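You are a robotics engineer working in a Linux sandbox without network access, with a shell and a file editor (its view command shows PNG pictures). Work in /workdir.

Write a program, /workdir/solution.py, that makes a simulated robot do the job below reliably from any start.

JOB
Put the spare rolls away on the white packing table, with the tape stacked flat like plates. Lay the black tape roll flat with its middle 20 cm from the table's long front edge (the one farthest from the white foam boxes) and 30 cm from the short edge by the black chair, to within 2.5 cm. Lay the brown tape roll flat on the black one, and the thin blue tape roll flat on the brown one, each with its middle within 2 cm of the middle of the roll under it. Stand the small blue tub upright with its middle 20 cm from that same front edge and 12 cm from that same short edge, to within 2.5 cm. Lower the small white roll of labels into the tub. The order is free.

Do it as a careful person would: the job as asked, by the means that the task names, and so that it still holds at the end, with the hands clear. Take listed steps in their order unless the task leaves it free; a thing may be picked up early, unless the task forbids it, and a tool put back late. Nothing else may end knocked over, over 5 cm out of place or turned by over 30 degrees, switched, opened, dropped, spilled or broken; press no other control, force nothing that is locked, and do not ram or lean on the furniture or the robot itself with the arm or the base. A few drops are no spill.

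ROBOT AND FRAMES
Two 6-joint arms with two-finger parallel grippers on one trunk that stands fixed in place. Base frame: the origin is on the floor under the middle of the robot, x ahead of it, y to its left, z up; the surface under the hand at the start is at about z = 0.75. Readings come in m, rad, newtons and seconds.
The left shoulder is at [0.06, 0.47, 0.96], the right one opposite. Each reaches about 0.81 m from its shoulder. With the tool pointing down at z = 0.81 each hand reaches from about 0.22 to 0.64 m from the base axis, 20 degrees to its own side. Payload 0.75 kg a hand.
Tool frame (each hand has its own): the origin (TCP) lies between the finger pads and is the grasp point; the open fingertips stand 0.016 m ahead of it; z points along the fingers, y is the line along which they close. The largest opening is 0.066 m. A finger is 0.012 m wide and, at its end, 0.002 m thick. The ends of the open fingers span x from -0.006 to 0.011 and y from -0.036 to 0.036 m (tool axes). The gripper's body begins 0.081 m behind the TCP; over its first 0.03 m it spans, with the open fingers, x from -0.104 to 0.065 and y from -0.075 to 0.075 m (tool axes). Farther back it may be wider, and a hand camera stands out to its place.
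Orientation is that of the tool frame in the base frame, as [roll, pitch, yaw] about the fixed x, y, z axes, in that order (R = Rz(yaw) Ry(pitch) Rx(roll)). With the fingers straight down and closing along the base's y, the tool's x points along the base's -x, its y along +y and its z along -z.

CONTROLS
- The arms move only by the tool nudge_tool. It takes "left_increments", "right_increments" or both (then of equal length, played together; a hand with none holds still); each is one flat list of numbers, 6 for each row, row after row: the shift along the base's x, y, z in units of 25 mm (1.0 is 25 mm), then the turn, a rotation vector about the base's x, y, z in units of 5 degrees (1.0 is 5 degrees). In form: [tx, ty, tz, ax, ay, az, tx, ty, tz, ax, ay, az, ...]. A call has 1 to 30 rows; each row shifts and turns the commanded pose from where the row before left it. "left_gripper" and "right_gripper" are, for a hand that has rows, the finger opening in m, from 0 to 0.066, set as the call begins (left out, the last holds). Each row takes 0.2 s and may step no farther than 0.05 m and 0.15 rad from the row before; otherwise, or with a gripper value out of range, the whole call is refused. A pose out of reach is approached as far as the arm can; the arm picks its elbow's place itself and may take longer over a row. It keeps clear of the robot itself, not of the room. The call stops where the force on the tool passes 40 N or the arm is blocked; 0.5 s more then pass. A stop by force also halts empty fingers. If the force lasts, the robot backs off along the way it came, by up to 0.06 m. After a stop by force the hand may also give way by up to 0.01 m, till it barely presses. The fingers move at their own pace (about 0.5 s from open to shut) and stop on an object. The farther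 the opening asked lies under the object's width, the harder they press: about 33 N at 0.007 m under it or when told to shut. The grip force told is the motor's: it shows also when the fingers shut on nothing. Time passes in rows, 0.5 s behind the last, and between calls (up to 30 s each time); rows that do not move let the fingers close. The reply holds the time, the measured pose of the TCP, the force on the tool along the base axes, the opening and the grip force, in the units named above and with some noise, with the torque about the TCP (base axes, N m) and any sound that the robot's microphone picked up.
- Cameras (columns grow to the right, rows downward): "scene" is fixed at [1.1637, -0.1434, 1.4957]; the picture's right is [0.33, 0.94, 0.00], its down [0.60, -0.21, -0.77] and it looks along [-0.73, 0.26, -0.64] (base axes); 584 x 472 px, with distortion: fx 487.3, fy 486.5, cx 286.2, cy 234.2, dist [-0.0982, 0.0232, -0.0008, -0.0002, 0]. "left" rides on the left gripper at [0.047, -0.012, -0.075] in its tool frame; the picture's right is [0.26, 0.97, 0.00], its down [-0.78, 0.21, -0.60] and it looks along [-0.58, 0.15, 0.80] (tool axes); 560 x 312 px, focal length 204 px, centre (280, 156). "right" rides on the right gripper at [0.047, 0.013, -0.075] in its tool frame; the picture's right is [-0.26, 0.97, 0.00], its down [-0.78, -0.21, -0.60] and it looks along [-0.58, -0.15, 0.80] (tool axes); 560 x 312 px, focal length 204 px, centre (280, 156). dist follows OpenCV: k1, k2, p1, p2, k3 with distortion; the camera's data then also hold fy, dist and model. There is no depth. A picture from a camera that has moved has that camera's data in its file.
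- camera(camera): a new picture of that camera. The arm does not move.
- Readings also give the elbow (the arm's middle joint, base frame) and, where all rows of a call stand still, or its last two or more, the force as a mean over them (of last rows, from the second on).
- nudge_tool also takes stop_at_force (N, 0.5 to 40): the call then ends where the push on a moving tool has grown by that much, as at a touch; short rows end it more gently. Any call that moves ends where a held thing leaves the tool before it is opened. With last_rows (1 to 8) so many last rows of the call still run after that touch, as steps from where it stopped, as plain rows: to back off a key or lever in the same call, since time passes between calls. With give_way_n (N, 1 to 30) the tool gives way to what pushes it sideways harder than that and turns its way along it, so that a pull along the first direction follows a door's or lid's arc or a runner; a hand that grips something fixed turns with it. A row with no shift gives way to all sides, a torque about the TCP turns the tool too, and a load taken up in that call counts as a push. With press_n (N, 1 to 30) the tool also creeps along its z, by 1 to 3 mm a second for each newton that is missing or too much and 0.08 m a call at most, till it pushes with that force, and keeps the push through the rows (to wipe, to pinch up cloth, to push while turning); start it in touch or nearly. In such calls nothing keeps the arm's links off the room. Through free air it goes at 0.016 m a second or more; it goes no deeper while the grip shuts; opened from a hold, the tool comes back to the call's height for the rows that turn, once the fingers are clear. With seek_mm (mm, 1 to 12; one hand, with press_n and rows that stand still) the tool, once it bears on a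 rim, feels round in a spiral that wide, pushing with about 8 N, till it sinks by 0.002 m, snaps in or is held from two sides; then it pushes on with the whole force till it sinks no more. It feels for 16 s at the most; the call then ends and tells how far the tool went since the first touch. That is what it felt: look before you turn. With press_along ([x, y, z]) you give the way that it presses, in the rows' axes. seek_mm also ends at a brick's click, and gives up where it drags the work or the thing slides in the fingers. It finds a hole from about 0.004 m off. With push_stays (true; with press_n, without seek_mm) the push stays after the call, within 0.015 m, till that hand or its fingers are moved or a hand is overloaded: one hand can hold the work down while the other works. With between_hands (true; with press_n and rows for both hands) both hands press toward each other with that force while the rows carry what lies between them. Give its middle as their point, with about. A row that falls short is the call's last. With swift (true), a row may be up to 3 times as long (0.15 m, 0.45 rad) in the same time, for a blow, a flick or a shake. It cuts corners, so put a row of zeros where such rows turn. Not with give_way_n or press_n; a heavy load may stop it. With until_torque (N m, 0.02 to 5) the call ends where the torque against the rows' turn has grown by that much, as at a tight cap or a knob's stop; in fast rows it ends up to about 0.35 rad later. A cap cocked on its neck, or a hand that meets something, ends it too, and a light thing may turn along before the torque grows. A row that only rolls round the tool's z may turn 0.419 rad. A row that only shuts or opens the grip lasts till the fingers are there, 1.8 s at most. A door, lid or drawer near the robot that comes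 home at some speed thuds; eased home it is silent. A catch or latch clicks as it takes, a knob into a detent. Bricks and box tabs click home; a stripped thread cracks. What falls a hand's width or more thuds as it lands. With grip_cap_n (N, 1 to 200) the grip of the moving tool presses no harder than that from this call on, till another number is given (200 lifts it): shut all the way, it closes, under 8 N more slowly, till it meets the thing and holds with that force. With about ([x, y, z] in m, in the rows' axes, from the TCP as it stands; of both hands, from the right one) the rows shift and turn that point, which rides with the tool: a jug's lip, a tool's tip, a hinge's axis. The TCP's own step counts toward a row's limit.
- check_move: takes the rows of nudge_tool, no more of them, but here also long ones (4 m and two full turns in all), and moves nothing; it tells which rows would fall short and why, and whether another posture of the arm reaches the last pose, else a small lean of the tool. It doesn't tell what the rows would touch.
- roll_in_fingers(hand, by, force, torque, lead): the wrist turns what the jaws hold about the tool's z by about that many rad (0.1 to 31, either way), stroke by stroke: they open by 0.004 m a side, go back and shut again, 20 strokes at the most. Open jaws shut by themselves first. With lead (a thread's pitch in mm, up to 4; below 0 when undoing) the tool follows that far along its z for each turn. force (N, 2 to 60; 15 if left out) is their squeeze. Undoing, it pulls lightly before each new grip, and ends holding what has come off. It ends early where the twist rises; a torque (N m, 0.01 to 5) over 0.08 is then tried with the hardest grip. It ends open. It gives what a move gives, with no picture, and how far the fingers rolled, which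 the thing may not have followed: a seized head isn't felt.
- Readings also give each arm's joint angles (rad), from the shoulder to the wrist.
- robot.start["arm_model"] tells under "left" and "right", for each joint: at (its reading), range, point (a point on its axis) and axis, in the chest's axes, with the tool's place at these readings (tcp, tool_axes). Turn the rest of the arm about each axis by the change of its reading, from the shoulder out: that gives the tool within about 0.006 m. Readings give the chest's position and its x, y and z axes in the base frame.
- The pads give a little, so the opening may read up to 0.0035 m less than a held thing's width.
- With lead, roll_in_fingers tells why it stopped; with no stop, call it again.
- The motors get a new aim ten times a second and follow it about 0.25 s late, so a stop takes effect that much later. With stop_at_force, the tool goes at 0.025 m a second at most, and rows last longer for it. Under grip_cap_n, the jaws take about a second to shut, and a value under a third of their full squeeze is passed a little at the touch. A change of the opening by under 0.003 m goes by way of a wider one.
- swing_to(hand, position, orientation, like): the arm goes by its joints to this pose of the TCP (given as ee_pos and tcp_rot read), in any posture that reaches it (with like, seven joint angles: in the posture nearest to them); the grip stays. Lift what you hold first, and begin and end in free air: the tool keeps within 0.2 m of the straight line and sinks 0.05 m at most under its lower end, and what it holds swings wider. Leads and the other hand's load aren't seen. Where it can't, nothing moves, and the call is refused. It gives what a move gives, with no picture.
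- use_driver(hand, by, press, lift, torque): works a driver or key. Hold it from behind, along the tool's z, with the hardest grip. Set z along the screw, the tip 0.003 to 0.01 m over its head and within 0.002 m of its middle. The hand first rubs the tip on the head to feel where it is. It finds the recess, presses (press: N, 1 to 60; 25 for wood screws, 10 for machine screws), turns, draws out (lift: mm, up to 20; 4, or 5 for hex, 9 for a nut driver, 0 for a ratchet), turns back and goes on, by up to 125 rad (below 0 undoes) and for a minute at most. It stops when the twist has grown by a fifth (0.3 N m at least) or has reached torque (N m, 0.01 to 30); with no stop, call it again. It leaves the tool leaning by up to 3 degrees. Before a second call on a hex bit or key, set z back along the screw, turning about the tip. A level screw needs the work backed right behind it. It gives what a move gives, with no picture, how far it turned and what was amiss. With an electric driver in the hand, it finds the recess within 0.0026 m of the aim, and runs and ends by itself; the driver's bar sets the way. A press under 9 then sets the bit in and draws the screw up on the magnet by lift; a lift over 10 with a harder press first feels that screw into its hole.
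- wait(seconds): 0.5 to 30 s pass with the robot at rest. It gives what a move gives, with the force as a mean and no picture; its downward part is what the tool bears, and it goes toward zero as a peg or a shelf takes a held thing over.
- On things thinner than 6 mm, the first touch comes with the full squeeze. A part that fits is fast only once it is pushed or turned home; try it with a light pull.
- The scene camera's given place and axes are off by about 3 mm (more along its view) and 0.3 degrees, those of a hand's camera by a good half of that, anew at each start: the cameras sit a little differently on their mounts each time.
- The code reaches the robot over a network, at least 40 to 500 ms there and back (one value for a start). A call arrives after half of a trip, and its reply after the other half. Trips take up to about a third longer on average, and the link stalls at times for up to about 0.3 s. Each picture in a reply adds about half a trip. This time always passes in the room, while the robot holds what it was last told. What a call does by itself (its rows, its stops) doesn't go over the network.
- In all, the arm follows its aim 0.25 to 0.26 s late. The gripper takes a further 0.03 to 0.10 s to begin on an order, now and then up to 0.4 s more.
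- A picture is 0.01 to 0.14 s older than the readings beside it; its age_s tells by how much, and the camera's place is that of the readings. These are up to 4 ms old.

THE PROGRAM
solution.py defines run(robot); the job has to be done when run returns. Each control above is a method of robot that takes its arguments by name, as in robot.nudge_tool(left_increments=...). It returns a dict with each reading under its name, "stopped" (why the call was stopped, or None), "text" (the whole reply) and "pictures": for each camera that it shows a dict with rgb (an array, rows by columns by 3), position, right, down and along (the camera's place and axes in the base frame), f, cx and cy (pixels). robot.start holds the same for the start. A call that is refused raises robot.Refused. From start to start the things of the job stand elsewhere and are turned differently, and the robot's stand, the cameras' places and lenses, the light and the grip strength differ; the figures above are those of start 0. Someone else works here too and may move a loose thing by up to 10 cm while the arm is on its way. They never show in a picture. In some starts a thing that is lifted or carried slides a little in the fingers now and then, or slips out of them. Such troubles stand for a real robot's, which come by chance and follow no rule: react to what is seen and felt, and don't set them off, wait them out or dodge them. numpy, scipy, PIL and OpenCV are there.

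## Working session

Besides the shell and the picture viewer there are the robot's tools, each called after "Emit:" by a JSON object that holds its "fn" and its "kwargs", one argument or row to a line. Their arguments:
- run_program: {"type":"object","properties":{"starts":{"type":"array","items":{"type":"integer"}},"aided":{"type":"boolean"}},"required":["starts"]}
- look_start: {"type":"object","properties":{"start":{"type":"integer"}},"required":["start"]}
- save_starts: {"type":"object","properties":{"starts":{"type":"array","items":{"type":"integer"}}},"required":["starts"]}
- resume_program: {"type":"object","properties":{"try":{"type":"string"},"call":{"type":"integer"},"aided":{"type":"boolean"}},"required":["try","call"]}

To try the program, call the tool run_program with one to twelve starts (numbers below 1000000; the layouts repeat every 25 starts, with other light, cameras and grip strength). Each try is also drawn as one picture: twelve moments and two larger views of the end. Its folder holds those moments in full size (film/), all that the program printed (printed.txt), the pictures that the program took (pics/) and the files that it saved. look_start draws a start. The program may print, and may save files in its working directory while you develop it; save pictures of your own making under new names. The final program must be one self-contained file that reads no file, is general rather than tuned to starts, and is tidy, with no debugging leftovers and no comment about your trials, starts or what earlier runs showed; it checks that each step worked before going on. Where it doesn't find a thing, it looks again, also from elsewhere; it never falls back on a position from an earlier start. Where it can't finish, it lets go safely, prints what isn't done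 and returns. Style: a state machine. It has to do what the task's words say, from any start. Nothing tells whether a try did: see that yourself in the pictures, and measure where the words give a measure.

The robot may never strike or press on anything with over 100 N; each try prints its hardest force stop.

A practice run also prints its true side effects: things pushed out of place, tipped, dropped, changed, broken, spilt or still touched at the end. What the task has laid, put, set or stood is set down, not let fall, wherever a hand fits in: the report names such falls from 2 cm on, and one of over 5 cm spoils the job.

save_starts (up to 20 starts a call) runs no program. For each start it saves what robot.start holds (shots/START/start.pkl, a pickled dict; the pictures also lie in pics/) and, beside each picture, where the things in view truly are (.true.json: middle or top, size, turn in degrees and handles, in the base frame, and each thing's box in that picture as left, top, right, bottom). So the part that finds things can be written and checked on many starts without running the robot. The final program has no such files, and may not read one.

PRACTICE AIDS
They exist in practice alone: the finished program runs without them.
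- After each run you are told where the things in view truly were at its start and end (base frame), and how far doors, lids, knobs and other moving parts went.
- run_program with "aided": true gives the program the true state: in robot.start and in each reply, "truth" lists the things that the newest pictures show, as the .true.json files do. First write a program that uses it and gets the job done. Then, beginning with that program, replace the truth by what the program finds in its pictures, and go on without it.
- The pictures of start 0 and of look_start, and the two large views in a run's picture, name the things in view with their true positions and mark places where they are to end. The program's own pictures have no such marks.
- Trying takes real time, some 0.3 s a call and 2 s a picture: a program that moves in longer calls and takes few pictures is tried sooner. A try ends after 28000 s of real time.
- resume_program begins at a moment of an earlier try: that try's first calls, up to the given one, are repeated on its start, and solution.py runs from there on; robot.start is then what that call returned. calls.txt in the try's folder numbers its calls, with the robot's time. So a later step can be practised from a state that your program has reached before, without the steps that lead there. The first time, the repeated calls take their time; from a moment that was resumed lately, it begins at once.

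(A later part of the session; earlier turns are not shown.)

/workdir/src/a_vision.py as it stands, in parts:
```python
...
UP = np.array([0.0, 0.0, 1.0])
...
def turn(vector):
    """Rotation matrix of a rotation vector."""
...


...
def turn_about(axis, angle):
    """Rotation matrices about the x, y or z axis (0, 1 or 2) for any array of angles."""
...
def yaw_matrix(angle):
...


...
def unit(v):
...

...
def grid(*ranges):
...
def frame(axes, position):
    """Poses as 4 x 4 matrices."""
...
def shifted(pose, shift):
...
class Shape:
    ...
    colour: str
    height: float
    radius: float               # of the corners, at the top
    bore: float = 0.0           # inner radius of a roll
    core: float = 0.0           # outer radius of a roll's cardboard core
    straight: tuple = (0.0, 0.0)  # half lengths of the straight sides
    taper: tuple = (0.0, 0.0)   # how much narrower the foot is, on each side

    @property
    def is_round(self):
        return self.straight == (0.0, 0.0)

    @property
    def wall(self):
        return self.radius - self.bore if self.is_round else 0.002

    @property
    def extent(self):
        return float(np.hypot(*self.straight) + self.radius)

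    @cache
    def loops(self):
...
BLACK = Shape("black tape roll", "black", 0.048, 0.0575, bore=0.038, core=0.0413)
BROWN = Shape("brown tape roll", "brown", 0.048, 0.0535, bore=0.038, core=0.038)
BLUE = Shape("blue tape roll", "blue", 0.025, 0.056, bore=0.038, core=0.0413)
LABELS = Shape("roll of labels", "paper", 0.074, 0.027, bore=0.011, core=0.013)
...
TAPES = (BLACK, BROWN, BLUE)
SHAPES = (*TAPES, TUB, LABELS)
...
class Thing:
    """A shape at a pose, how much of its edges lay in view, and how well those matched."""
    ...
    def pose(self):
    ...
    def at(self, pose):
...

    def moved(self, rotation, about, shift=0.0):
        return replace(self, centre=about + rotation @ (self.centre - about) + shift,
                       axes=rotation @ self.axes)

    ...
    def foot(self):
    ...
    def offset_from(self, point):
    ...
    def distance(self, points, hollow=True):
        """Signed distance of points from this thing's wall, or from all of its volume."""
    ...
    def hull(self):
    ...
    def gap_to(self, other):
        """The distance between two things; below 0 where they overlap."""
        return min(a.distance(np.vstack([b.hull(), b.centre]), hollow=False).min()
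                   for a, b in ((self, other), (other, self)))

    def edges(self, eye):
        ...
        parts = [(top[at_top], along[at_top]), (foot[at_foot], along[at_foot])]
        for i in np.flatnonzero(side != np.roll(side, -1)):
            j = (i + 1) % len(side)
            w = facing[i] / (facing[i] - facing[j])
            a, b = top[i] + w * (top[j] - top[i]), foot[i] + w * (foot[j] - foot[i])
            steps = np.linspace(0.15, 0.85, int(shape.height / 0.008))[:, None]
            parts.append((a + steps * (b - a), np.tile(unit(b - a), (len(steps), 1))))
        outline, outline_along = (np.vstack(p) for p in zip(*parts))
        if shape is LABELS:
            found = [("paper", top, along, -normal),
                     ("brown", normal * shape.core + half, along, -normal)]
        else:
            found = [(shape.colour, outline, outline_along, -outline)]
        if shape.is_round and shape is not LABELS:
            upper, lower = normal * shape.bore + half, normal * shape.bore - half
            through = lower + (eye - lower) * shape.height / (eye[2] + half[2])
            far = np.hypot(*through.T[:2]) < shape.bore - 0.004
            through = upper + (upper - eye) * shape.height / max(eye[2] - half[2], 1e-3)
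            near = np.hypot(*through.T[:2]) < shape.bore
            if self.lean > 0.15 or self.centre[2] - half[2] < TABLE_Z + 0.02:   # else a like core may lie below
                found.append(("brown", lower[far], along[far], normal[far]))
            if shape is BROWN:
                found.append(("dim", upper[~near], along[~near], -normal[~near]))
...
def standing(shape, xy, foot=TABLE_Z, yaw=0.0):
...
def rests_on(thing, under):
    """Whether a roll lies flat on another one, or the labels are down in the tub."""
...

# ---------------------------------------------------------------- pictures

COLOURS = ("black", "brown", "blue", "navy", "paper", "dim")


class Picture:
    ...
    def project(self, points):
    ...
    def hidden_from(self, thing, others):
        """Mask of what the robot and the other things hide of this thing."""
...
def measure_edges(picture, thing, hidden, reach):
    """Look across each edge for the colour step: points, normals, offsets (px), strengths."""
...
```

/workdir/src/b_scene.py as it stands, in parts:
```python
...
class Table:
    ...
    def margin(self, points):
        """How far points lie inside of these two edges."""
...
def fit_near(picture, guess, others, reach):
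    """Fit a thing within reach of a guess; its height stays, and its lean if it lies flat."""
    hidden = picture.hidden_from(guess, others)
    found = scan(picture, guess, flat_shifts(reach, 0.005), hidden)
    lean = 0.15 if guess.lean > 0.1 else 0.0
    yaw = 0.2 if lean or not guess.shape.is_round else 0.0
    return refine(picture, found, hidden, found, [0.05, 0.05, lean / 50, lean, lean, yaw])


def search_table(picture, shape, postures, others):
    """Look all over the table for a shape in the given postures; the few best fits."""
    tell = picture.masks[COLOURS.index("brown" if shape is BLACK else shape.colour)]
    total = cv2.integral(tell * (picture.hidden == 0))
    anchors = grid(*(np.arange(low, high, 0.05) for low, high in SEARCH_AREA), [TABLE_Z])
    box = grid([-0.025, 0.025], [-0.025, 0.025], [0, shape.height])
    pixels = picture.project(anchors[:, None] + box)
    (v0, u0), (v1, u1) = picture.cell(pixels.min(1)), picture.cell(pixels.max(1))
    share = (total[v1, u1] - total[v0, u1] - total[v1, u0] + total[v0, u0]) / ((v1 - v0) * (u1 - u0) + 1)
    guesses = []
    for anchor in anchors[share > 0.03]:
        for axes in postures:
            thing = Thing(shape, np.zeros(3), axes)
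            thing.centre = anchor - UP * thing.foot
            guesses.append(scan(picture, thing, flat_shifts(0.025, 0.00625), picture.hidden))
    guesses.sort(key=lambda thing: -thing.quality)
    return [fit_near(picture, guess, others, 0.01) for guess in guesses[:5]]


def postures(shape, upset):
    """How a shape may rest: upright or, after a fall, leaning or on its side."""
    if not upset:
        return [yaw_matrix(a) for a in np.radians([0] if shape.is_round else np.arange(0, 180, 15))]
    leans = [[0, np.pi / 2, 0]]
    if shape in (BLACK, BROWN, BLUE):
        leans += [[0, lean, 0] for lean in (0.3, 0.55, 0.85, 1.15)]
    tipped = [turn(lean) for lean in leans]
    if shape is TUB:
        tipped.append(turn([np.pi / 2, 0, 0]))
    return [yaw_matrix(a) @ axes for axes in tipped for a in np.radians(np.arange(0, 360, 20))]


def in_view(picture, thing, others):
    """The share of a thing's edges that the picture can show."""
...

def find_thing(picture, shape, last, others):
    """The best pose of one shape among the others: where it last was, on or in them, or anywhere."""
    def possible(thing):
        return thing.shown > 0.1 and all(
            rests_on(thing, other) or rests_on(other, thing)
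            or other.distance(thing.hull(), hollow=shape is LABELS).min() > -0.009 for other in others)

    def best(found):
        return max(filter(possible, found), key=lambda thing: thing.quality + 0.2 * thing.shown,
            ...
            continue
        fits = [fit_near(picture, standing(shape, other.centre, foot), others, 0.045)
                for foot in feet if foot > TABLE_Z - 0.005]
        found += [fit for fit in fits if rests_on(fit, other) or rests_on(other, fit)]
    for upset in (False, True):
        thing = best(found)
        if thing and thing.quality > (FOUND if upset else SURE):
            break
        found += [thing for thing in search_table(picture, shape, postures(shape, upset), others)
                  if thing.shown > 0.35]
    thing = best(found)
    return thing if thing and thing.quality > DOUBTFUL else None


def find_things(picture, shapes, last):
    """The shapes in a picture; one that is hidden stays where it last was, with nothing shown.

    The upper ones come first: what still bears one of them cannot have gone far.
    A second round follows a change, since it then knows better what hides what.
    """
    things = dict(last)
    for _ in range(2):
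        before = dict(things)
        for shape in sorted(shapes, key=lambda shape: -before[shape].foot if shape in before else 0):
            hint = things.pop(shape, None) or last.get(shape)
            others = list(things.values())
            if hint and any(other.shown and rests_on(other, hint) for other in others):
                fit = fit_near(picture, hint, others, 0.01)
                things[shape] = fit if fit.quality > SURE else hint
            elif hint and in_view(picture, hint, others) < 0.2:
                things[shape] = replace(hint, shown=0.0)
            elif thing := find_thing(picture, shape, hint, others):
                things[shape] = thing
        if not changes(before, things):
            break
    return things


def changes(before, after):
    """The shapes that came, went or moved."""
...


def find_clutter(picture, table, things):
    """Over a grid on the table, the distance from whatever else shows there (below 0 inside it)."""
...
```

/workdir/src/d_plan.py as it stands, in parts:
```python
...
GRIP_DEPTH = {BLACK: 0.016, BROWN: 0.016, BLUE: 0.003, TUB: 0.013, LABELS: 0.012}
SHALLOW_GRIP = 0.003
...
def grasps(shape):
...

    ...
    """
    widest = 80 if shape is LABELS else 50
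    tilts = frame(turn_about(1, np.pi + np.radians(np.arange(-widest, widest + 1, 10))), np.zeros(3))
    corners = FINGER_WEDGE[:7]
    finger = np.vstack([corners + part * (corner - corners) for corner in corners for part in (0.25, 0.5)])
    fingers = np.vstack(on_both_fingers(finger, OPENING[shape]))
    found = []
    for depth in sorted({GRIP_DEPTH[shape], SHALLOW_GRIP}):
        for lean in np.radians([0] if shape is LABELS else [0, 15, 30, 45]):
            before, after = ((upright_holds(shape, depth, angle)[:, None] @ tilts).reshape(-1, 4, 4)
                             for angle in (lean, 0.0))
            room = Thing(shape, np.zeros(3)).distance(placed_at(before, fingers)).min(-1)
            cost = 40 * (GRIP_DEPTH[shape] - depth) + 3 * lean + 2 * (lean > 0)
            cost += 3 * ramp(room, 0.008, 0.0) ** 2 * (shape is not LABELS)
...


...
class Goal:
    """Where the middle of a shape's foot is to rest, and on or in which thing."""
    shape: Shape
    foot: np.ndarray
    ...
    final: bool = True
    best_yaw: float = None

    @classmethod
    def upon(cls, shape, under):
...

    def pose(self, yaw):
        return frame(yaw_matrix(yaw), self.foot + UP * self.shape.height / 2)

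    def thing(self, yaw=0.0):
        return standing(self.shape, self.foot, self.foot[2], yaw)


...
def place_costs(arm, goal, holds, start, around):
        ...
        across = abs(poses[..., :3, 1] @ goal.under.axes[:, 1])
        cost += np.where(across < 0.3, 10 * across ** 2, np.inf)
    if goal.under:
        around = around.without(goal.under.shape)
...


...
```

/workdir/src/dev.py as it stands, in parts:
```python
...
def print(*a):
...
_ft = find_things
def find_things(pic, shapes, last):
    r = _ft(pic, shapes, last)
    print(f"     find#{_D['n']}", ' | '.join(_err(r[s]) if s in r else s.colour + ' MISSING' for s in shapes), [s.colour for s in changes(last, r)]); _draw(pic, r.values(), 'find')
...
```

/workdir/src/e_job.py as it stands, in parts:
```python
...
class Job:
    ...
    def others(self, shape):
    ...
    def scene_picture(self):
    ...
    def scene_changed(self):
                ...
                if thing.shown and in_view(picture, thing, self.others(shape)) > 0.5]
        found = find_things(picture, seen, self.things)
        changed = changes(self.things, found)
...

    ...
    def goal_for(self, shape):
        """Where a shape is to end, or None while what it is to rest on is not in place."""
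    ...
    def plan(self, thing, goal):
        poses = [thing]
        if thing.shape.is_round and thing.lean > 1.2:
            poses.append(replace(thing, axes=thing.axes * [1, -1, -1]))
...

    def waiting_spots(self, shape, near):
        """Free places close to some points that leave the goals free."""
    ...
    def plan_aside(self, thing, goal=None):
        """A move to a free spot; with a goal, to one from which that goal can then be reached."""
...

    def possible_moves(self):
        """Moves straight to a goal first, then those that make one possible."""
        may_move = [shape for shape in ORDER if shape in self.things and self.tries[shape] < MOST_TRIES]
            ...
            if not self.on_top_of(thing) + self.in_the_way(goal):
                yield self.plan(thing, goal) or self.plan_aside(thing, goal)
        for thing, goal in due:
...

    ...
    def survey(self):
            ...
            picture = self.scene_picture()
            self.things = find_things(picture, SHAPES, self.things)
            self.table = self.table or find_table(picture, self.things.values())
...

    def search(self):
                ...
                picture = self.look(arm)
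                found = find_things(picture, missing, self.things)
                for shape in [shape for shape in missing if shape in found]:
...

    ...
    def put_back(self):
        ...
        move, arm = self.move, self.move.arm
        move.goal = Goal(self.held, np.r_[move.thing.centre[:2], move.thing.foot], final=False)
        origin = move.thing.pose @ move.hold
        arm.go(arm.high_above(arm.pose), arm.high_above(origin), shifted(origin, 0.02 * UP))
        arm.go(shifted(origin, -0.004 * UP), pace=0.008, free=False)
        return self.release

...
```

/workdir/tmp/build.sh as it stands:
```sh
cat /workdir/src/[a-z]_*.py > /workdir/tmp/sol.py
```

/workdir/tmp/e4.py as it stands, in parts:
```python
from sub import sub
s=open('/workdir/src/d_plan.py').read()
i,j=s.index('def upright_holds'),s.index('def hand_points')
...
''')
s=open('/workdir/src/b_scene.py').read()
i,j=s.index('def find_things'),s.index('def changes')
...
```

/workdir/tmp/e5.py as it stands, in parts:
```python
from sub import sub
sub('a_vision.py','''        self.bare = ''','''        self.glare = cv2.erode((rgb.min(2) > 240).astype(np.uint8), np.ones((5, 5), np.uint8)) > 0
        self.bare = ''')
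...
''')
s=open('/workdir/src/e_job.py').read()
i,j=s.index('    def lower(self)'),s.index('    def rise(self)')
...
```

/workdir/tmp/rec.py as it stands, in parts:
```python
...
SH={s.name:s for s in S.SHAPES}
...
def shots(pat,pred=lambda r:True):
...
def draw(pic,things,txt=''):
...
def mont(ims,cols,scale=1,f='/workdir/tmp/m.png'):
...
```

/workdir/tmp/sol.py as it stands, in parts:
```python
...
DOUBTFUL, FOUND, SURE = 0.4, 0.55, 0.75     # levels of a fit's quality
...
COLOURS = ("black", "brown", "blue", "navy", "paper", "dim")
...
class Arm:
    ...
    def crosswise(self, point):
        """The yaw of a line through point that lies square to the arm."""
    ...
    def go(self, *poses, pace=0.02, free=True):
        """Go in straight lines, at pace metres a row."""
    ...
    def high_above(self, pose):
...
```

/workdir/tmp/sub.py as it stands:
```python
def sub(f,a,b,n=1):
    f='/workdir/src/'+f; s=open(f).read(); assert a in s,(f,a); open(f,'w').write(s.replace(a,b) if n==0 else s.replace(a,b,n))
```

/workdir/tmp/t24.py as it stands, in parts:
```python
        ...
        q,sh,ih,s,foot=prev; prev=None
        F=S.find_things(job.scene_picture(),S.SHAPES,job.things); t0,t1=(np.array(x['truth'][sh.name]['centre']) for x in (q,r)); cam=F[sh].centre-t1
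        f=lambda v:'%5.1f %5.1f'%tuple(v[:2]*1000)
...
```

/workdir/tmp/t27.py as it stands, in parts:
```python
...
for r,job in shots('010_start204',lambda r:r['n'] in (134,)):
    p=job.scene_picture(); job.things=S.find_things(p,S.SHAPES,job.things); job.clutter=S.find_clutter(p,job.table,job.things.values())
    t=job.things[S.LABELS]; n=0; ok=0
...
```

View /workdir/tmp/m.png

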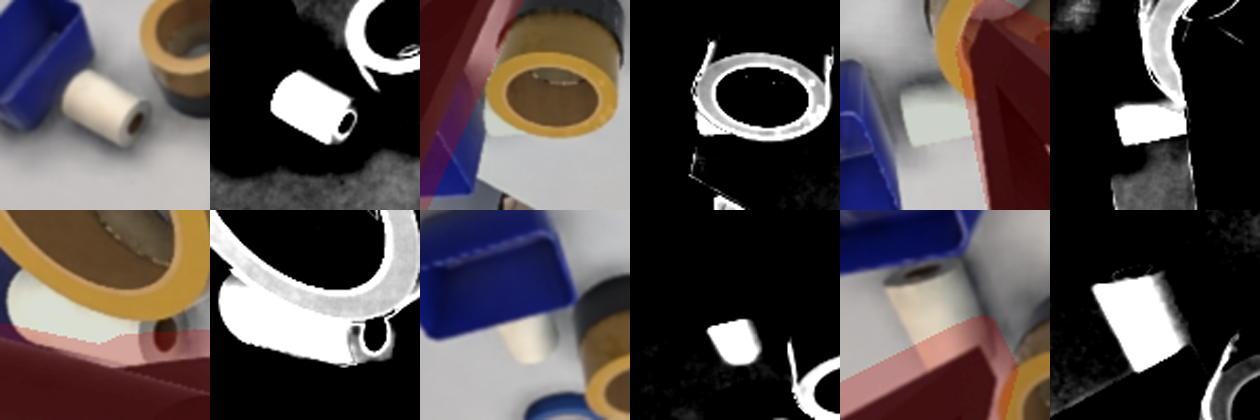

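```bash
cd /workdir/tmp && python - <<'E'
from sub import sub
sub('a_vision.py','''        if shape is LABELS:
            found = [("paper", top, along, -normal),
                     ("brown", normal * shape.core + half, along, -normal)]
        else:
            found = [(shape.colour, outline, outline_along, -outline)]
        if shape.is_round and shape is not LABELS:
''','''        if shape is LABELS and not self.is_tipped:      # its shaded side looks like the table
            found = [("paper", top, along, -normal),
                     ("brown", normal * shape.core + half, along, -normal)]
        else:
            found = [(shape.colour, outline, outline_along, -outline)]
        if shape in TAPES:
''')
sub('a_vision.py','''    def moved(self, rotation, about, shift=0.0):
''','''    @property
    def is_tipped(self):
        return self.lean > 1.2

    def moved(self, rotation, about, shift=0.0):
''')
# searches stay on the table
sub('b_scene.py','def search_table(picture, shape, postures, others):','def search_table(picture, table, shape, postures, others):')
sub('b_scene.py','''    box = grid([-0.025''','''    anchors = anchors[table.margin(anchors) > -0.01] if table else anchors
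    box = grid([-0.025''')
sub('b_scene.py','def find_thing(picture, shape, last, others):','def find_thing(picture, table, shape, last, others):')
sub('b_scene.py','search_table(picture, shape, postures(shape, upset), others)','search_table(picture, table, shape, postures(shape, upset), others)')
sub('b_scene.py','def find_things(picture, shapes, last):','def find_things(picture, table, shapes, last):')
sub('b_scene.py','find_thing(picture, shape, hint, others)','find_thing(picture, table, shape, hint, others)')
sub('b_scene.py','    if shape in (BLACK, BROWN, BLUE):\n','    if shape in TAPES:\n')
sub('e_job.py','find_things(picture, seen,','find_things(picture, self.table, seen,')
sub('e_job.py','find_things(picture, SHAPES,','find_things(picture, self.table, SHAPES,')
sub('e_job.py','find_things(picture, missing,','find_things(picture, self.table, missing,')
sub('dev.py','''def find_things(pic, shapes, last):
    r = _ft(pic, shapes, last)''','''def find_things(pic, table, shapes, last):
    r = _ft(pic, table, shapes, last)''')
# grasps across the middle of a lying roll of labels
sub('d_plan.py','''    widest = 80 if shape is LABELS else 50
    tilts = frame(turn_about(1, np.pi + np.radians(np.arange(-widest, widest + 1, 10))), np.zeros(3))
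''','')
sub('d_plan.py','''    found = []
    for depth in sorted({GRIP_DEPTH[shape], SHALLOW_GRIP}):
        for lean in np.radians([0] if shape is LABELS else [0, 15, 30, 45]):
''','''    kinds = [(depth, np.arange(-50, 51, 10)) for depth in sorted({GRIP_DEPTH[shape], SHALLOW_GRIP})]
    if shape is LABELS:     # across its middle, for when it lies on its side
        kinds.append((shape.height / 2, np.r_[-130:-39:10, 40:131:10]))
    found = []
    for depth, angles in kinds:
        tilts = frame(turn_about(1, np.pi + np.radians(angles)), np.zeros(3))
        for lean in np.radians([0] if shape is LABELS else [0, 15, 30, 45]):
''')
sub('d_plan.py','cost = 40 * (GRIP_DEPTH[shape] - depth) + 3','cost = 40 * abs(GRIP_DEPTH[shape] - depth) + 3')
sub('d_plan.py','''    """Where the middle of a shape's foot is to rest, and on or in which thing."""
''','''    """Where the middle of a shape's foot is to rest, on or in which thing, and which way up."""
''')
sub('d_plan.py','''    best_yaw: float = None
''','''    best_yaw: float = None
    posture: np.ndarray = field(default_factory=lambda: np.eye(3))
''')
sub('d_plan.py','''        return frame(yaw_matrix(yaw), self.foot + UP * self.shape.height / 2)

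    def thing(self, yaw=0.0):
        return standing(self.shape, self.foot, self.foot[2], yaw)
''','''        below = Thing(self.shape, np.zeros(3), self.posture).foot
        return frame(yaw_matrix(yaw) @ self.posture, self.foot - UP * below)

    def thing(self, yaw=0.0):
        return Thing(self.shape, self.foot).at(self.pose(yaw))
''')
sub('d_plan.py','''        cost += np.where(across < 0.3, 10 * across ** 2, np.inf)
''','''        cost += np.where((across < 0.3) & (poses[..., 2, 2] < -0.82), 10 * across ** 2, np.inf)
''')
sub('e_job.py','if thing.shape.is_round and thing.lean > 1.2:','if thing.shape.is_round and thing.is_tipped:')
sub('e_job.py','''    def possible_moves(self):
''','''    def plan_turn(self, thing):
        """A move that lays a tipped roll square to an arm, which can then stand it up."""
        heading = np.arctan2(thing.axes[1, 2], thing.axes[0, 2])
        for spot in self.waiting_spots(thing.shape, [thing.centre]) if thing.is_tipped else []:
            for arm in self.arms:
                lying = replace(spot, posture=thing.axes, best_yaw=arm.crosswise(spot.foot) - heading)
                move = self.plan(thing, lying)
                if move and self.plan(lying.thing(move.yaw), spot):
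                    return move
        return None

    def possible_moves(self):
''')
sub('e_job.py','yield self.plan(thing, goal) or self.plan_aside(thing, goal)','yield self.plan(thing, goal) or self.plan_aside(thing, goal) or self.plan_turn(thing)')
sub('e_job.py','''        move.goal = Goal(self.held, np.r_[move.thing.centre[:2], move.thing.foot], final=False)
        origin = move.thing.pose @ move.hold
        arm.go(arm.high_above(arm.pose), arm.high_above(origin), shifted(origin, 0.02 * UP))
        arm.go(shifted(origin, -0.004 * UP), pace=0.008, free=False)
''','''        foot = np.r_[move.thing.centre[:2], move.thing.foot]
        move.goal, move.yaw = Goal(self.held, foot, final=False, posture=move.thing.axes), 0.0
        arm.go(arm.high_above(arm.pose), arm.high_above(move.place), shifted(move.place, 0.02 * UP))
        arm.go(shifted(move.place, -0.004 * UP), pace=0.008, free=False)
''')
E
sh build.sh; sed -i 's/S.find_things(p,S.SHAPES/S.find_things(p,job.table,S.SHAPES/; s/S.find_things(job.scene_picture(),S.SHAPES/S.find_things(job.scene_picture(),job.table,S.SHAPES/' t*.py
python - <<'E'
from rec import *
import time
for pat,ns in (('011_start208',(127,)),('010_start204',(134,165)),('011_start212',(126,172,601))):
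  for r,job in shots(pat,lambda r:r['n'] in ns):
    t0=time.time(); p=job.scene_picture(); F=S.find_things(p,job.table,S.SHAPES,job.things)
    print(pat,r['n'],' | '.join(f"{s.colour} q{F[s].quality:.2f} l{np.degrees(F[s].lean):.0f} {(F[s].centre-r['truth'][s.name]['centre'])*1000}" if s in F else s.colour+' MISSING' for s in S.SHAPES),'%.1fs'%(time.time()-t0))
E
python - <<'E'
from rec import *
import time
rng=np.random.default_rng(1)
for r,job in shots('010_start204',lambda r:r['n'] in (134,)):
    p=job.scene_picture(); job.things=S.find_things(p,job.table,S.SHAPES,job.things); job.clutter=S.find_clutter(p,job.table,job.things.values())
    t=job.things[S.LABELS]; n=0; out=[]; t0=time.time()
    while n<30:
        if n:
            t=S.Thing(S.LABELS,np.array([rng.uniform(.24,.56),rng.uniform(-.24,.15),.777]),S.yaw_matrix(rng.uniform(0,6.3))@S.turn([0,np.pi/2,0]),.8,1)
            if min(o.gap_to(t) for o in job.others(S.LABELS))<0: continue
        job.things[S.LABELS]=t; n+=1; g=job.goal_for(S.LABELS)
        m=job.plan(t,g) or job.plan_aside(t,g) or job.plan_turn(t)
        out.append(f"{'turn' if m.goal.thing().is_tipped else 'up'} {m.cost:.1f}" if m else f"NONE{t.centre[:2]*1000}")
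    print(out,time.time()-t0)
E
```

```text
011_start208 127 black q0.92 l0 [-0.1  1.  -0. ] | brown q0.84 l0 [ 0.8  0.3 -0. ] | blue q0.92 l0 [-0.2  0.3  0.5] | navy q0.90 l0 [ 2.3  1.8 -0. ] | paper q0.66 l85 [ 0.2  0.3 -0.3] 4.5s
010_start204 134 black q0.90 l0 [-0.5 -4.5 -0. ] | brown q0.88 l0 [ 0.3 -3.2 -0. ] | blue q0.90 l0 [-0.4 -3.6  0.5] | navy q0.94 l0 [ 0.6 -3.5 -0. ] | paper q0.79 l95 [-0.  -2.5 -0.3] 2.1s
010_start204 165 black q0.78 l0 [-0.4 -4.5 -0. ] | brown q0.90 l0 [ 0.3 -3.3 -0. ] | blue q0.91 l0 [ 0.1 -3.4  0.5] | navy q0.94 l0 [ 0.6 -3.4 -0. ] | paper q0.76 l92 [ 0.  -2.7 -0.2] 0.2s
011_start212 126 black MISSING | brown q0.67 l45 [ 1.4 -4.4 -0.3] | blue q0.89 l0 [ 0.6 -3.6  0.5] | navy q0.80 l0 [ 2.7 -4.  -0. ] | paper q0.93 l0 [ 2.6 -5.  -0. ] 25.4s
011_start212 172 black MISSING | brown q0.67 l45 [ 0.7 -3.4 -1.8] | blue q0.87 l0 [ 0.6 -3.6  0.5] | navy q0.79 l0 [ 4.  -4.4 -0. ] | paper q0.92 l0 [ 1.9 -4.2 -0. ] 16.7s
011_start212 601 black q0.92 l0 [ 4.3 -3.4 -0. ] | brown q0.77 l0 [ 2.8 -4.2 -0. ] | blue q0.96 l0 [ 2.  -3.4  0.5] | navy q0.77 l0 [ 4.8 -3.4 -0. ] | paper q0.96 l0 [ 2.7 -2.6  0. ] 0.2s
['turn 2.2', 'turn 2.5', 'turn 3.4', 'turn 2.3', 'up 7.8', 'turn 5.4', 'NONE[488.5  -0.9]', 'turn 1.9', 'up 7.9', 'up 7.8', 'up 3.0', 'up 4.9', 'up 7.4', 'up 5.7', 'NONE[308.9   9.3]', 'turn 2.3', 'turn 4.2', 'turn 2.3', 'up 4.7', 'turn 2.0', 'turn 2.1', 'up 6.7', 'up 4.5', 'up 5.1', 'up 5.5', 'turn 6.5', 'NONE[460.7 -44.9]', 'turn 6.0', 'up 5.8', 'up 4.6'] 23.122066259384155
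```

```bash
cd /workdir/tmp && python - <<'E'
from sub import sub
sub('b_scene.py','''    """Fit a thing within reach of a guess; its height stays, and its lean if it lies flat."""
''','''    """Fit a thing within reach of a guess; its height stays, and its lean unless it is propped up."""
''')
sub('b_scene.py','''    lean = 0.15 if guess.lean > 0.1 else 0.0
    yaw = 0.2 if lean or not guess.shape.is_round else 0.0
''','''    lean = 0.15 if guess.lean > 0.1 and not guess.is_tipped else 0.0
    yaw = 0.2 if guess.lean > 0.1 or not guess.shape.is_round else 0.0
''')
E
sh build.sh; python - <<'E'
from rec import *
ims=[]
for pat,pred in (('011_start212',lambda r:r['n']==127),('010_start201',lambda r:r['state']=='survey' and r['things'] and len(r['things'])<5)):
  for r,job in list(shots(pat,pred))[-1:]:
    next(shots(pat,lambda q:q['n']==r['n'])); job=next(shots(pat,lambda q:q['n']==r['n']))[1]
    p=job.scene_picture(); c=np.array(r['truth'][S.BLACK.name]['centre']); print(pat,r['n'],[s.colour for s in job.things],r['truth'][S.BLACK.name],r['truth'][S.BROWN.name])
    F=S.find_things(p,job.table,[S.BROWN],job.things); oth=[t for s,t in F.items() if s is not S.BLACK]
    f=S.fit_near(p,S.standing(S.BLACK,c),oth,.01); h=p.hidden_from(f,oth)
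    print('q',f.quality,f.shown,(f.centre-c)*1000,[(o.shape.colour,round(o.distance(f.hull(),hollow=False).min()*1000,1),round(o.distance(f.hull(),hollow=True).min()*1000,1)) for o in oth])
    p.hidden=h; u,v=p.project(c).astype(int); ims.append(cv2.resize(draw(p,[f,F.get(S.BROWN)])[v-55:v+45,u-60:u+60],None,fx=3.5,fy=3.5,interpolation=cv2.INTER_CUBIC))
mont(ims,2)
E
```

```text
011_start212 127 ['brown', 'paper', 'navy', 'blue'] {'name': 'duct tape', 'centre': [0.39, 0.141, 0.774], 'size': [0.115, 0.115, 0.048], 'yaw': -101.0, 'tilt': 0, 'foot_top_z': [0.75, 0.798]} {'name': 'packing tape roll', 'centre': [0.452, 0.178, 0.805], 'size': [0.108, 0.105, 0.048], 'yaw': -108.0, 'tilt': 45, 'foot_top_z': [0.736, 0.874]}
q 0.8189736936286233 0.6382978723404256 [ 2.7 -3.1 -0. ] [('paper', np.float64(43.5), np.float64(43.5)), ('navy', np.float64(65.0), np.float64(65.0)), ('blue', np.float64(128.3), np.float64(128.3)), ('brown', np.float64(-10.5), np.float64(-1.4))]
010_start201 65 ['paper', 'black', 'blue', 'navy'] {'name': 'duct tape', 'centre': [0.398, 0.044, 0.774], 'size': [0.115, 0.115, 0.048], 'yaw': 93.0, 'tilt': 0, 'foot_top_z': [0.75, 0.798]} {'name': 'packing tape roll', 'centre': [0.346, -0.016, 0.803], 'size': [0.108, 0.105, 0.048], 'yaw': -55.0, 'tilt': 39, 'foot_top_z': [0.742, 0.864]}
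q 0.6926594101243896 1.0 [ 6.8 -0.7 -0. ] [('paper', np.float64(48.5), np.float64(48.5)), ('blue', np.float64(76.4), np.float64(76.4)), ('navy', np.float64(180.2), np.float64(180.2)), ('brown', np.float64(1.6), np.float64(1.6))]
```

View /workdir/tmp/m.png

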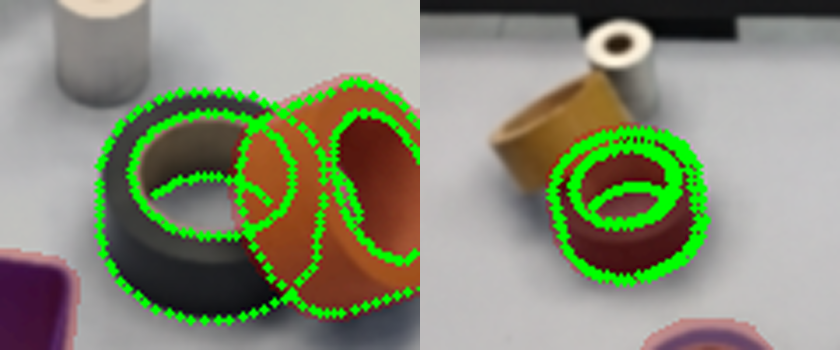

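```bash
cd /workdir/tmp && grep -E 'find#(6[3-9]|7[0-9]|8[0-9])' ../runs/010_start201/log.txt | cut -c1-200; python - <<'E'
from rec import *
r,job=next(shots('010_start201',lambda q:q['n']==65))
p=job.scene_picture(); c=np.array(r['truth'][S.BROWN.name]['centre']); oth=job.others(S.BROWN)
F=S.find_things(p,job.table,[S.BROWN],job.things); t=F[S.BROWN]; print('found',t.centre*1000,np.degrees(t.lean),t.quality,t.shown, job.things[S.BLACK].centre*1000)
fs=S.search_table(p,job.table,S.BROWN,S.postures(S.BROWN,True),oth)
for f in fs: print('cand',(f.centre-c)*1000,round(np.degrees(f.lean)),round(f.quality,2),round(f.shown,2),round(job.things[S.BLACK].distance(f.hull(),hollow=False).min()*1000))
best=max((S.fit_near(p,S.Thing(S.BROWN,c,S.yaw_matrix(a)@S.turn([0,.68,0])),oth,.01) for a in np.radians(np.arange(0,360,20))),key=lambda f:f.quality)
print('true',(best.centre-c)*1000,np.degrees(best.lean),best.quality,best.shown)
col,pt,nn,off,st,seen=S.measure_edges(p,best,p.hidden_from(best,oth),2)
print({S.COLOURS[k]:(round(float(st[(col==k)&seen].mean()),2),int(((col==k)&seen).sum())) for k in np.unique(col[seen])})
u,v=p.project(c).astype(int); cr=lambda im:cv2.resize(im[v-40:v+50,u-45:u+55],None,fx=3.5,fy=3.5,interpolation=cv2.INTER_CUBIC)
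mont([cr(draw(p,[])),cr(draw(p,[best])),cr(draw(p,[t]))],3)
E
```

```text
     find#64 black q0.69 s1.00 l0 [ 6.9 -0.7 -0. ] tl0 | brown MISSING | blue q0.91 s1.00 l0 [ 5.4 -1.8  0.5] tl0 | navy q0.79 s1.00 l0 [ 5.5 -0.6 -0. ] tl0 | paper q0.88 s1.00 l0 [ 7.5 -0.2 -0. ] tl0
     find#65 black q0.69 s1.00 l0 [ 6.8 -0.7 -0. ] tl0 | brown MISSING | blue q0.91 s1.00 l0 [ 5.4 -1.8  0.5] tl0 | navy q0.80 s1.00 l0 [ 5.5 -0.5 -0. ] tl0 | paper q0.89 s1.00 l0 [ 7.5 -0.2 -0. ] tl0
     find#68 brown MISSING []
     find#71 brown q0.73 s0.87 l39 [ 7.1 -0.9 -0.4] tl39 ['brown']
     find#77 paper q0.90 s0.95 l0 [ 7.5 -0.1 -0. ] tl0 | black q0.67 s1.00 l0 [ 6.9 -0.9 -0. ] tl0 | blue q0.91 s1.00 l0 [ 5.4 -1.8  0.5] tl0 | navy q0.79 s1.00 l0 [ 5.6 -0.4 -0. ] tl0 []
found [405.5  41.  774. ] 0.0 0.4080795218353307 1.0 [404.9  43.3 774. ]
cand [44.   8.7  0.5] 90 0.35 0.56 -23
cand [44.   8.7  0.5] 90 0.35 0.56 -23
cand [34.9 23.9  5.6] 68 0.25 0.42 -23
cand [34.9 23.9  5.6] 68 0.25 0.42 -23
cand [25.8  9.6  0.5] 90 0.34 0.55 -23
true [ 6.6  1.4 -0.1] 40.80155296724894 0.4752030134003062 0.8306451612903226
{'brown': (0.88, 47), 'dim': (0.29, 56)}
```

View /workdir/tmp/m.png

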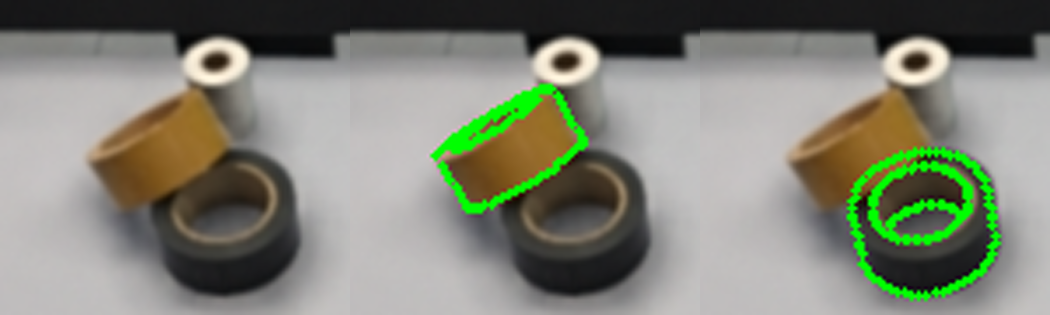

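```bash
cd /workdir/tmp && python - <<'E'
from sub import sub
sub('a_vision.py','''        """The distance between two things; below 0 where they overlap."""
        return min(a.distance(np.vstack([b.hull(), b.centre]), hollow=False).min()
                   for a, b in ((self, other), (other, self)))
''','''        """The distance between two things' volumes; below 0 where they overlap."""
        gaps = []
        for a, b in ((self, other), (other, self)):
            top, foot = np.split(b.hull(), 2)
            gaps.append(a.distance(np.vstack([top, foot, (top + foot) / 2, b.centre]), hollow=False).min())
        return min(gaps)
''')
sub('a_vision.py','''        if shape in TAPES:
''','''        if shape in TAPES and unit(eye - half)[2] > 0.3:
''')
sub('a_vision.py','''

# ---------------------------------------------------------------- pictures
''','''

def clashes(thing, other):
    """Whether two things overlap more than real ones can; a leaning roll may hook over a rim."""
    slack = 0.018 if max(thing.lean, other.lean) > 0.1 else 0.009
    return not (rests_on(thing, other) or rests_on(other, thing)) and thing.gap_to(other) < -slack


# ---------------------------------------------------------------- pictures
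''')
sub('b_scene.py','''        return thing.shown > 0.1 and all(
            rests_on(thing, other) or rests_on(other, thing)
            or other.distance(thing.hull(), hollow=shape is LABELS).min() > -0.009 for other in others)
''','''        return thing.shown > 0.1 and not any(clashes(thing, other) for other in others)
''')
E
sh build.sh; cat > t31.py <<'E'
from rec import *
import time
for pat,ns in (('010_start201',(64,65)),('011_start208',(127,)),('010_start204',(134,)),('011_start212',(126,218,601))):
  for r,job in shots(pat,lambda r:r['n'] in ns):
    t0=time.time(); p=job.scene_picture(); F=S.find_things(p,job.table,S.SHAPES,job.things)
    print(pat,r['n'],' | '.join(f"{s.colour} q{F[s].quality:.2f} l{np.degrees(F[s].lean):.0f} {(F[s].centre-r['truth'][s.name]['centre'])*1000}" if s in F else s.colour+' MISSING' for s in S.SHAPES),'%.1fs'%(time.time()-t0))
E
python t31.py & python t19.py '0[01][0189]_start*' | tail -25; wait
```

```text
010_start201 64 black q0.69 l0 [ 6.9 -0.7 -0. ] | brown q0.84 l41 [ 2.9 -0.1 -4.6] | blue q0.91 l0 [ 5.4 -1.8  0.5] | navy q0.79 l0 [ 5.5 -0.6 -0. ] | paper q0.89 l0 [ 7.5 -0.2 -0. ] 7.5s
010_start201 65 black q0.69 l0 [ 6.8 -0.7 -0. ] | brown q0.79 l57 [11.   3.2  2.9] | blue q0.91 l0 [ 5.4 -1.8  0.5] | navy q0.80 l0 [ 5.5 -0.5 -0. ] | paper q0.90 l0 [ 7.5 -0.2 -0. ] 8.2s
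011_start208 127 black q0.92 l0 [-0.1  1.  -0. ] | brown q0.84 l0 [ 0.8  0.3 -0. ] | blue q0.92 l0 [-0.2  0.3  0.5] | navy q0.90 l0 [ 2.3  1.8 -0. ] | paper q0.70 l90 [ 0.7  0.7 -0. ] 4.9s
010_start204 134 black q0.90 l0 [-0.5 -4.5 -0. ] | brown q0.88 l0 [ 0.3 -3.2 -0. ] | blue q0.90 l0 [-0.4 -3.6  0.5] | navy q0.94 l0 [ 0.6 -3.5 -0. ] | paper q0.77 l90 [-0.1 -2.7 -0. ] 2.2s
011_start212 126 black q0.83 l0 [ 2.8 -3.1 -0. ] | brown q0.67 l46 [ 2.6 -5.9  2. ] | blue q0.89 l0 [ 0.6 -3.6  0.5] | navy q0.80 l0 [ 2.7 -4.  -0. ] | paper q0.93 l0 [ 2.6 -5.  -0. ] 10.3s
011_start212 218 black q0.80 l0 [ 2.2 -3.2 -0. ] | brown q0.66 l37 [ 2.3 -4.1  0.3] | blue q0.87 l0 [ 0.6 -3.6  0.5] | navy q0.73 l0 [ 4.2 -3.7 -0. ] | paper q0.90 l0 [ 2.9 -4.  -0. ] 2.5s
011_start212 601 black q0.92 l0 [ 4.3 -3.4 -0. ] | brown q0.77 l0 [ 2.8 -4.2 -0. ] | blue q0.96 l0 [ 2.  -3.4  0.5] | navy q0.77 l0 [ 4.8 -3.4 -0. ] | paper q0.96 l0 [ 2.7 -2.6  0. ] 0.2s
009_start115 107 blue tub [0.1 7.6 0. ] 0.96
009_start115 164 blue tub [0.6 6.1 0. ] 0.89
011_start211 131 blue tub [-0.7  6.1  0. ] 0.95
011_start212 602 black tape roll [ 31.8 -19.1  27.8] 0.4
011_start212 602 brown tape roll [-15.9   7.2 -24.2] 0.47
011_start212 602 blue tape roll [ 3.2 -3.7  5.7] 0.96
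011_start212 602 blue tub [-1.1  2.9 -5.8] 0.78
011_start212 602 roll of labels [-3.2  3.7 -5.7] 0.95
missing 011_start212 631 black tape roll
011_start212 631 brown tape roll [ 228.4 -532.5    0. ] 0.58
011_start212 631 blue tape roll [-42.   32.2 -39.2] 0.52
011_start212 631 blue tub [ 2.  -0.9 18.5] 0.78
011_start212 631 roll of labels [ 0.   0.  18.5] 0.95
missing 011_start212 632 black tape roll
011_start212 632 brown tape roll [   0.  -532.5    0. ] 0.58
011_start212 632 blue tape roll [ 19.4 222.  -39.2] 0.43
011_start212 632 blue tub [-226.3   -0.9   18.5] 0.76
011_start212 632 roll of labels [-228.4    0.    18.5] 0.95
black 209 err med/90/max [ 0.5  1.2 46.3] q min/10/med [0.4, 0.83, 0.89] shown min 0.18
brown 211 err med/90/max [  0.6   1.6 579.4] q min/10/med [0.47, 0.76, 0.83] shown min 0.0
blue 211 err med/90/max [  1.    1.8 226.2] q min/10/med [0.43, 0.87, 0.91] shown min 0.9
navy 211 err med/90/max [  2.1   4.2 227.1] q min/10/med [0.67, 0.76, 0.88] shown min 0.54
paper 211 err med/90/max [  0.9   1.9 229.1] q min/10/med [0.67, 0.83, 0.94] shown min 0.59
```

```bash
cd /workdir/tmp && cat > t32.py <<'E'
from rec import *
import sys,time
rng=np.random.default_rng(int(sys.argv[2])); n=bad=0; seen=set()
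for r,job in shots(sys.argv[1],lambda r:r['cam']=='scene' and r['state']=='survey' and len(r['things'])==5 and '212' not in r['run']):
    tr={SH[k]:np.array(v['centre']) for k,v in r['truth'].items()}
    stack=[s for s in S.TAPES if np.hypot(*(tr[s]-tr[S.BLACK])[:2])<.02]; tub=[s for s in (S.TUB,S.LABELS) if np.hypot(*(tr[s]-tr[S.TUB])[:2])<.02]
    for grp in (stack,tub):
        key=(r['run'],tuple(grp))
        if len(grp)<2 or key in seen: continue
        seen.add(key); a=rng.uniform(0,6.3); d=rng.uniform(.03,.1)*np.array([np.cos(a),np.sin(a),0])
        last={s:(t.moved(np.eye(3),t.centre,d) if s in grp else t) for s,t in job.things.items()}
        p=job.scene_picture(); t0=time.time(); F=S.find_things(p,job.table,S.SHAPES,last); n+=1
        wrong=[f"{s.colour} "+(f"{(F[s].centre-tr[s])*1000} q{F[s].quality:.2f} s{F[s].shown:.2f} l{np.degrees(F[s].lean):.0f}" if s in F else 'MISSING') for s in S.SHAPES if s not in F or np.linalg.norm(F[s].centre-tr[s])>.016]
        if wrong: bad+=1; print(r['run'],r['n'],[s.colour for s in grp],d*1000,wrong,'%.0fs'%(time.time()-t0),flush=True)
print(n,bad)
E
timeout 550 python t32.py '009_start*' 0 > a.txt & timeout 550 python t32.py '008_start*' 1; wait; cat a.txt
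```

```text
008_start100 158 ['black', 'brown', 'blue'] [-22.9  55.1   0. ] ['black [-17.   59.6  -0. ] q0.85 s0.21 l0'] 1s
008_start101 165 ['navy', 'paper'] [-30.3 -10.1   0. ] ['navy [-34.  -16.8  -0. ] q0.97 s1.00 l0', 'paper [-46.8  31.5 -14. ] q0.56 s0.35 l90'] 5s
008_start101 193 ['black', 'brown', 'blue'] [  2.4 -67.6   0. ] ['black [ 10.2 -19.5  26.4] q0.52 s0.49 l25'] 18s
008_start102 119 ['navy', 'paper'] [-20.6  58.2   0. ] ['navy [-15.2  63.4  -0. ] q0.85 s1.00 l0'] 1s
008_start104 62 ['black', 'brown'] [13.8 46.4  0. ] ['black [11.7 47.4 -0. ] q0.84 s1.00 l0'] 1s
008_start104 132 ['navy', 'paper'] [  0.7 -49.6   0. ] ['navy [ -0.8 -49.3  -0. ] q0.94 s1.00 l0'] 1s
008_start105 121 ['navy', 'paper'] [-47.6 -13.1   0. ] ['paper [-30.   40.8 -14. ] q0.43 s0.00 l90'] 4s
008_start107 117 ['navy', 'paper'] [-33.3   8.4   0. ] ['navy [-33.3  12.4  -0. ] q0.76 s0.81 l0'] 0s
008_start107 144 ['black', 'brown', 'blue'] [-55.8 -70.2   0. ] ['black [-56.5 -66.1  -0. ] q0.89 s0.00 l0'] 1s
008_start108 63 ['black', 'brown'] [-40. -27.   0.] ['black [-38.6 -23.   -0. ] q0.83 s1.00 l0'] 0s
23 10
009_start108 63 ['black', 'brown'] [-31.5 -37.4   0. ] ['black [-31.  -33.4  -0. ] q0.84 s1.00 l0'] 0s
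009_start111 139 ['navy', 'paper'] [ -4.9 -42.    0. ] ['paper [ -0.3 -50.8  -2. ] q0.00 s0.00 l0'] 3s
009_start112 75 ['black', 'brown'] [-18.6  56.6   0. ] ['black [-21.9  61.6   0. ] q0.93 s0.00 l0'] 0s
009_start112 131 ['navy', 'paper'] [38.1  6.9  0. ] ['navy [34.4 11.6 -0. ] q0.88 s1.00 l0'] 0s
009_start113 117 ['navy', 'paper'] [98.7 -0.1  0. ] ['navy [-10.6  12.   -0. ] q0.91 s0.93 l0'] 2s
009_start113 149 ['black', 'brown', 'blue'] [-29.  -69.8   0. ] ['black [-37.2 -59.7  -0. ] q0.90 s0.00 l0', 'navy [-11.5  14.4  -0. ] q0.85 s0.78 l0', 'paper [-7.7 15.4 -0. ] q0.93 s1.00 l0'] 1s
009_start114 61 ['black', 'brown'] [-21.  -53.2   0. ] ['black [-23.4 -59.   -0. ] q0.85 s1.00 l0'] 1s
009_start114 149 ['black', 'brown', 'blue'] [-51.   -8.7   0. ] ['black [-54.  -14.1  -0. ] q0.81 s0.24 l0', 'brown [-53.  -14.6  -0. ] q0.79 s0.81 l0'] 0s
009_start115 134 ['navy', 'paper'] [ 50.7 -21.4   0. ] ['navy [ 50.3 -10.6  -0. ] q0.96 s0.70 l0'] 0s
009_start115 164 ['black', 'brown', 'blue'] [-47.1 -23.3   0. ] ['black MISSING', 'brown [  4.7 -18.7 -13.3] q0.48 s0.40 l67'] 28s
24 10
```

```bash
cd /workdir/tmp && python - <<'E'
import re
f='/workdir/src/b_scene.py'; s=open(f).read()
a=s.index('def find_things('); b=s.index('def changes(')
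s=s[:a]+'''def find_unmoved(picture, shapes, last):
    """The things that are where they last were: seen there, bearing one that is, or hidden."""
    things = {shape: thing for shape, thing in last.items() if shape not in shapes}
    known = [last[shape] for shape in shapes if shape in last]
    for thing in known:
        fit = fit_near(picture, thing, [other for other in last.values() if other is not thing], 0.01)
        if fit.quality > SURE and fit.shown > 0.1:
            things[thing.shape] = fit
    for thing in sorted(known, key=lambda thing: -thing.foot):
        others = list(things.values())
        if thing.shape in things:
            continue
        if any(other.shown and rests_on(other, thing) for other in others):
            things[thing.shape] = thing
        elif in_view(picture, thing, others) < 0.2:
            things[thing.shape] = replace(thing, shown=0.0)
    return things


def find_things(picture, table, shapes, last):
    """The given shapes in a picture, and the other known things as they last were.

    Of those that moved, the upper ones come first. A second round follows a change,
    since it then knows better what hides what.
    """
    things = find_unmoved(picture, shapes, last)
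    sought = sorted((shape for shape in shapes if shape not in things),
                    key=lambda shape: -last[shape].foot if shape in last else 0)
    for _ in range(2):
        for shape in sought:
            hint = things.pop(shape, None) or last.get(shape)
            if thing := find_thing(picture, table, shape, hint, list(things.values())):
                things[shape] = thing
        if not changes(last, things):
            break
    return things


'''+s[b:]
open(f,'w').write(s)
E
sh build.sh; timeout 550 python t32.py '009_start*' 0 > a.txt & timeout 550 python t32.py '008_start*' 1; wait; cat a.txt
```

```text
008_start104 62 ['black', 'brown'] [13.8 46.4  0. ] ['black [11.7 47.4 -0. ] q0.84 s1.00 l0'] 1s
008_start106 60 ['black', 'brown'] [-37.9  -4.2   0. ] ['black [-36.9   4.8  -0. ] q0.88 s1.00 l0'] 0s
008_start107 117 ['navy', 'paper'] [-33.3   8.4   0. ] ['navy [-33.3  12.4  -0. ] q0.76 s0.81 l0'] 0s
008_start108 63 ['black', 'brown'] [-40. -27.   0.] ['black [-38.6 -23.   -0. ] q0.83 s1.00 l0'] 0s
23 4
009_start108 63 ['black', 'brown'] [-31.5 -37.4   0. ] ['black [-31.  -33.4  -0. ] q0.84 s1.00 l0'] 0s
009_start110 163 ['black', 'brown', 'blue'] [ 12.5 -27.5   0. ] ['brown [  9.9 -21.8  -0. ] q0.86 s0.85 l0'] 0s
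009_start111 60 ['black', 'brown'] [ 20.6 -25.    0. ] ['black [ 24.9 -29.4  -0. ] q0.87 s1.00 l0'] 0s
009_start113 117 ['navy', 'paper'] [98.7 -0.1  0. ] ['navy [-10.6  12.   -0. ] q0.91 s0.93 l0'] 1s
009_start113 149 ['black', 'brown', 'blue'] [-29.  -69.8   0. ] ['navy [-12.5  13.3  -0. ] q0.87 s0.66 l0', 'paper [-7.6 15.3 -0. ] q0.92 s0.89 l0'] 1s
009_start114 149 ['black', 'brown', 'blue'] [-51.   -8.7   0. ] ['black [  5.6 -10.9  15.8] q0.47 s0.46 l16', 'brown MISSING'] 20s
009_start115 164 ['black', 'brown', 'blue'] [-47.1 -23.3   0. ] ['black MISSING', 'brown [  4.7 -18.7 -13.3] q0.48 s0.40 l67'] 27s
009_start116 143 ['black', 'brown', 'blue'] [10.3 72.9  0. ] ['black [-199.4  111.5   35. ] q0.42 s1.00 l37', 'brown [ -7.4  19.1 -13.3] q0.42 s0.38 l65'] 25s
24 8
```

```bash
cd /workdir/tmp && python - <<'E'
f='/workdir/src/b_scene.py'; s=open(f).read()
a=s.index('def find_unmoved('); b=s.index('def changes(')
s=s[:a]+'''def find_unmoved(picture, shapes, last):
    """The known things, but of the given shapes only those that plainly show where they last were."""
    things = {}
    for shape, thing in last.items():
        if shape not in shapes:
            things[shape] = thing
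            continue
        fit = fit_near(picture, thing, [other for other in last.values() if other is not thing], 0.01)
        if fit.quality > SURE and fit.shown > 0.1 and fit.offset_from(thing.centre) < 0.02:
            things[shape] = fit
    return things


def under_its_load(roll, last, things):
    """A roll whose load still lies at the same height went wherever that went; else None."""
    for shape in TAPES:
        if shape in last and shape in things and things[shape].shown and rests_on(last[shape], roll):
            shift = things[shape].centre - last[shape].centre
            if abs(shift[2]) < 0.005 and things[shape].lean < 0.1:
                return roll.at(shifted(roll.pose, shift)) if np.linalg.norm(shift) > 0.02 else roll
    return None


def find_things(picture, table, shapes, last):
    """The given shapes in a picture; one that is hidden stays where it last was, with nothing shown.

    Of those that have to be sought, the upper ones come first. A second round
    follows a change, since it then knows better what hides what.
    """
    things = find_unmoved(picture, shapes, last)
    sought = sorted((shape for shape in shapes if shape not in things),
                    key=lambda shape: -last[shape].foot if shape in last else 0)
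    for _ in range(2):
        for shape in sought:
            hint = things.pop(shape, None) or last.get(shape)
            others = list(things.values())
            if shape in last and (roll := under_its_load(last[shape], last, things)):
                things[shape] = roll
            elif hint and in_view(picture, hint, others) < 0.2:
                things[shape] = replace(hint, shown=0.0)
            elif thing := find_thing(picture, table, shape, hint, others):
                things[shape] = thing
        if not changes(last, things):
            break
    return things


'''+s[b:]
open(f,'w').write(s)
E
sed -i 's/>.016\]/>.02]/' t32.py; sh build.sh; timeout 550 python t32.py '0[01][019]_start*' 0 > a.txt & timeout 550 python t32.py '00[89]_start*' 1; wait; cat a.txt
```

```text
47 0
57 0
```

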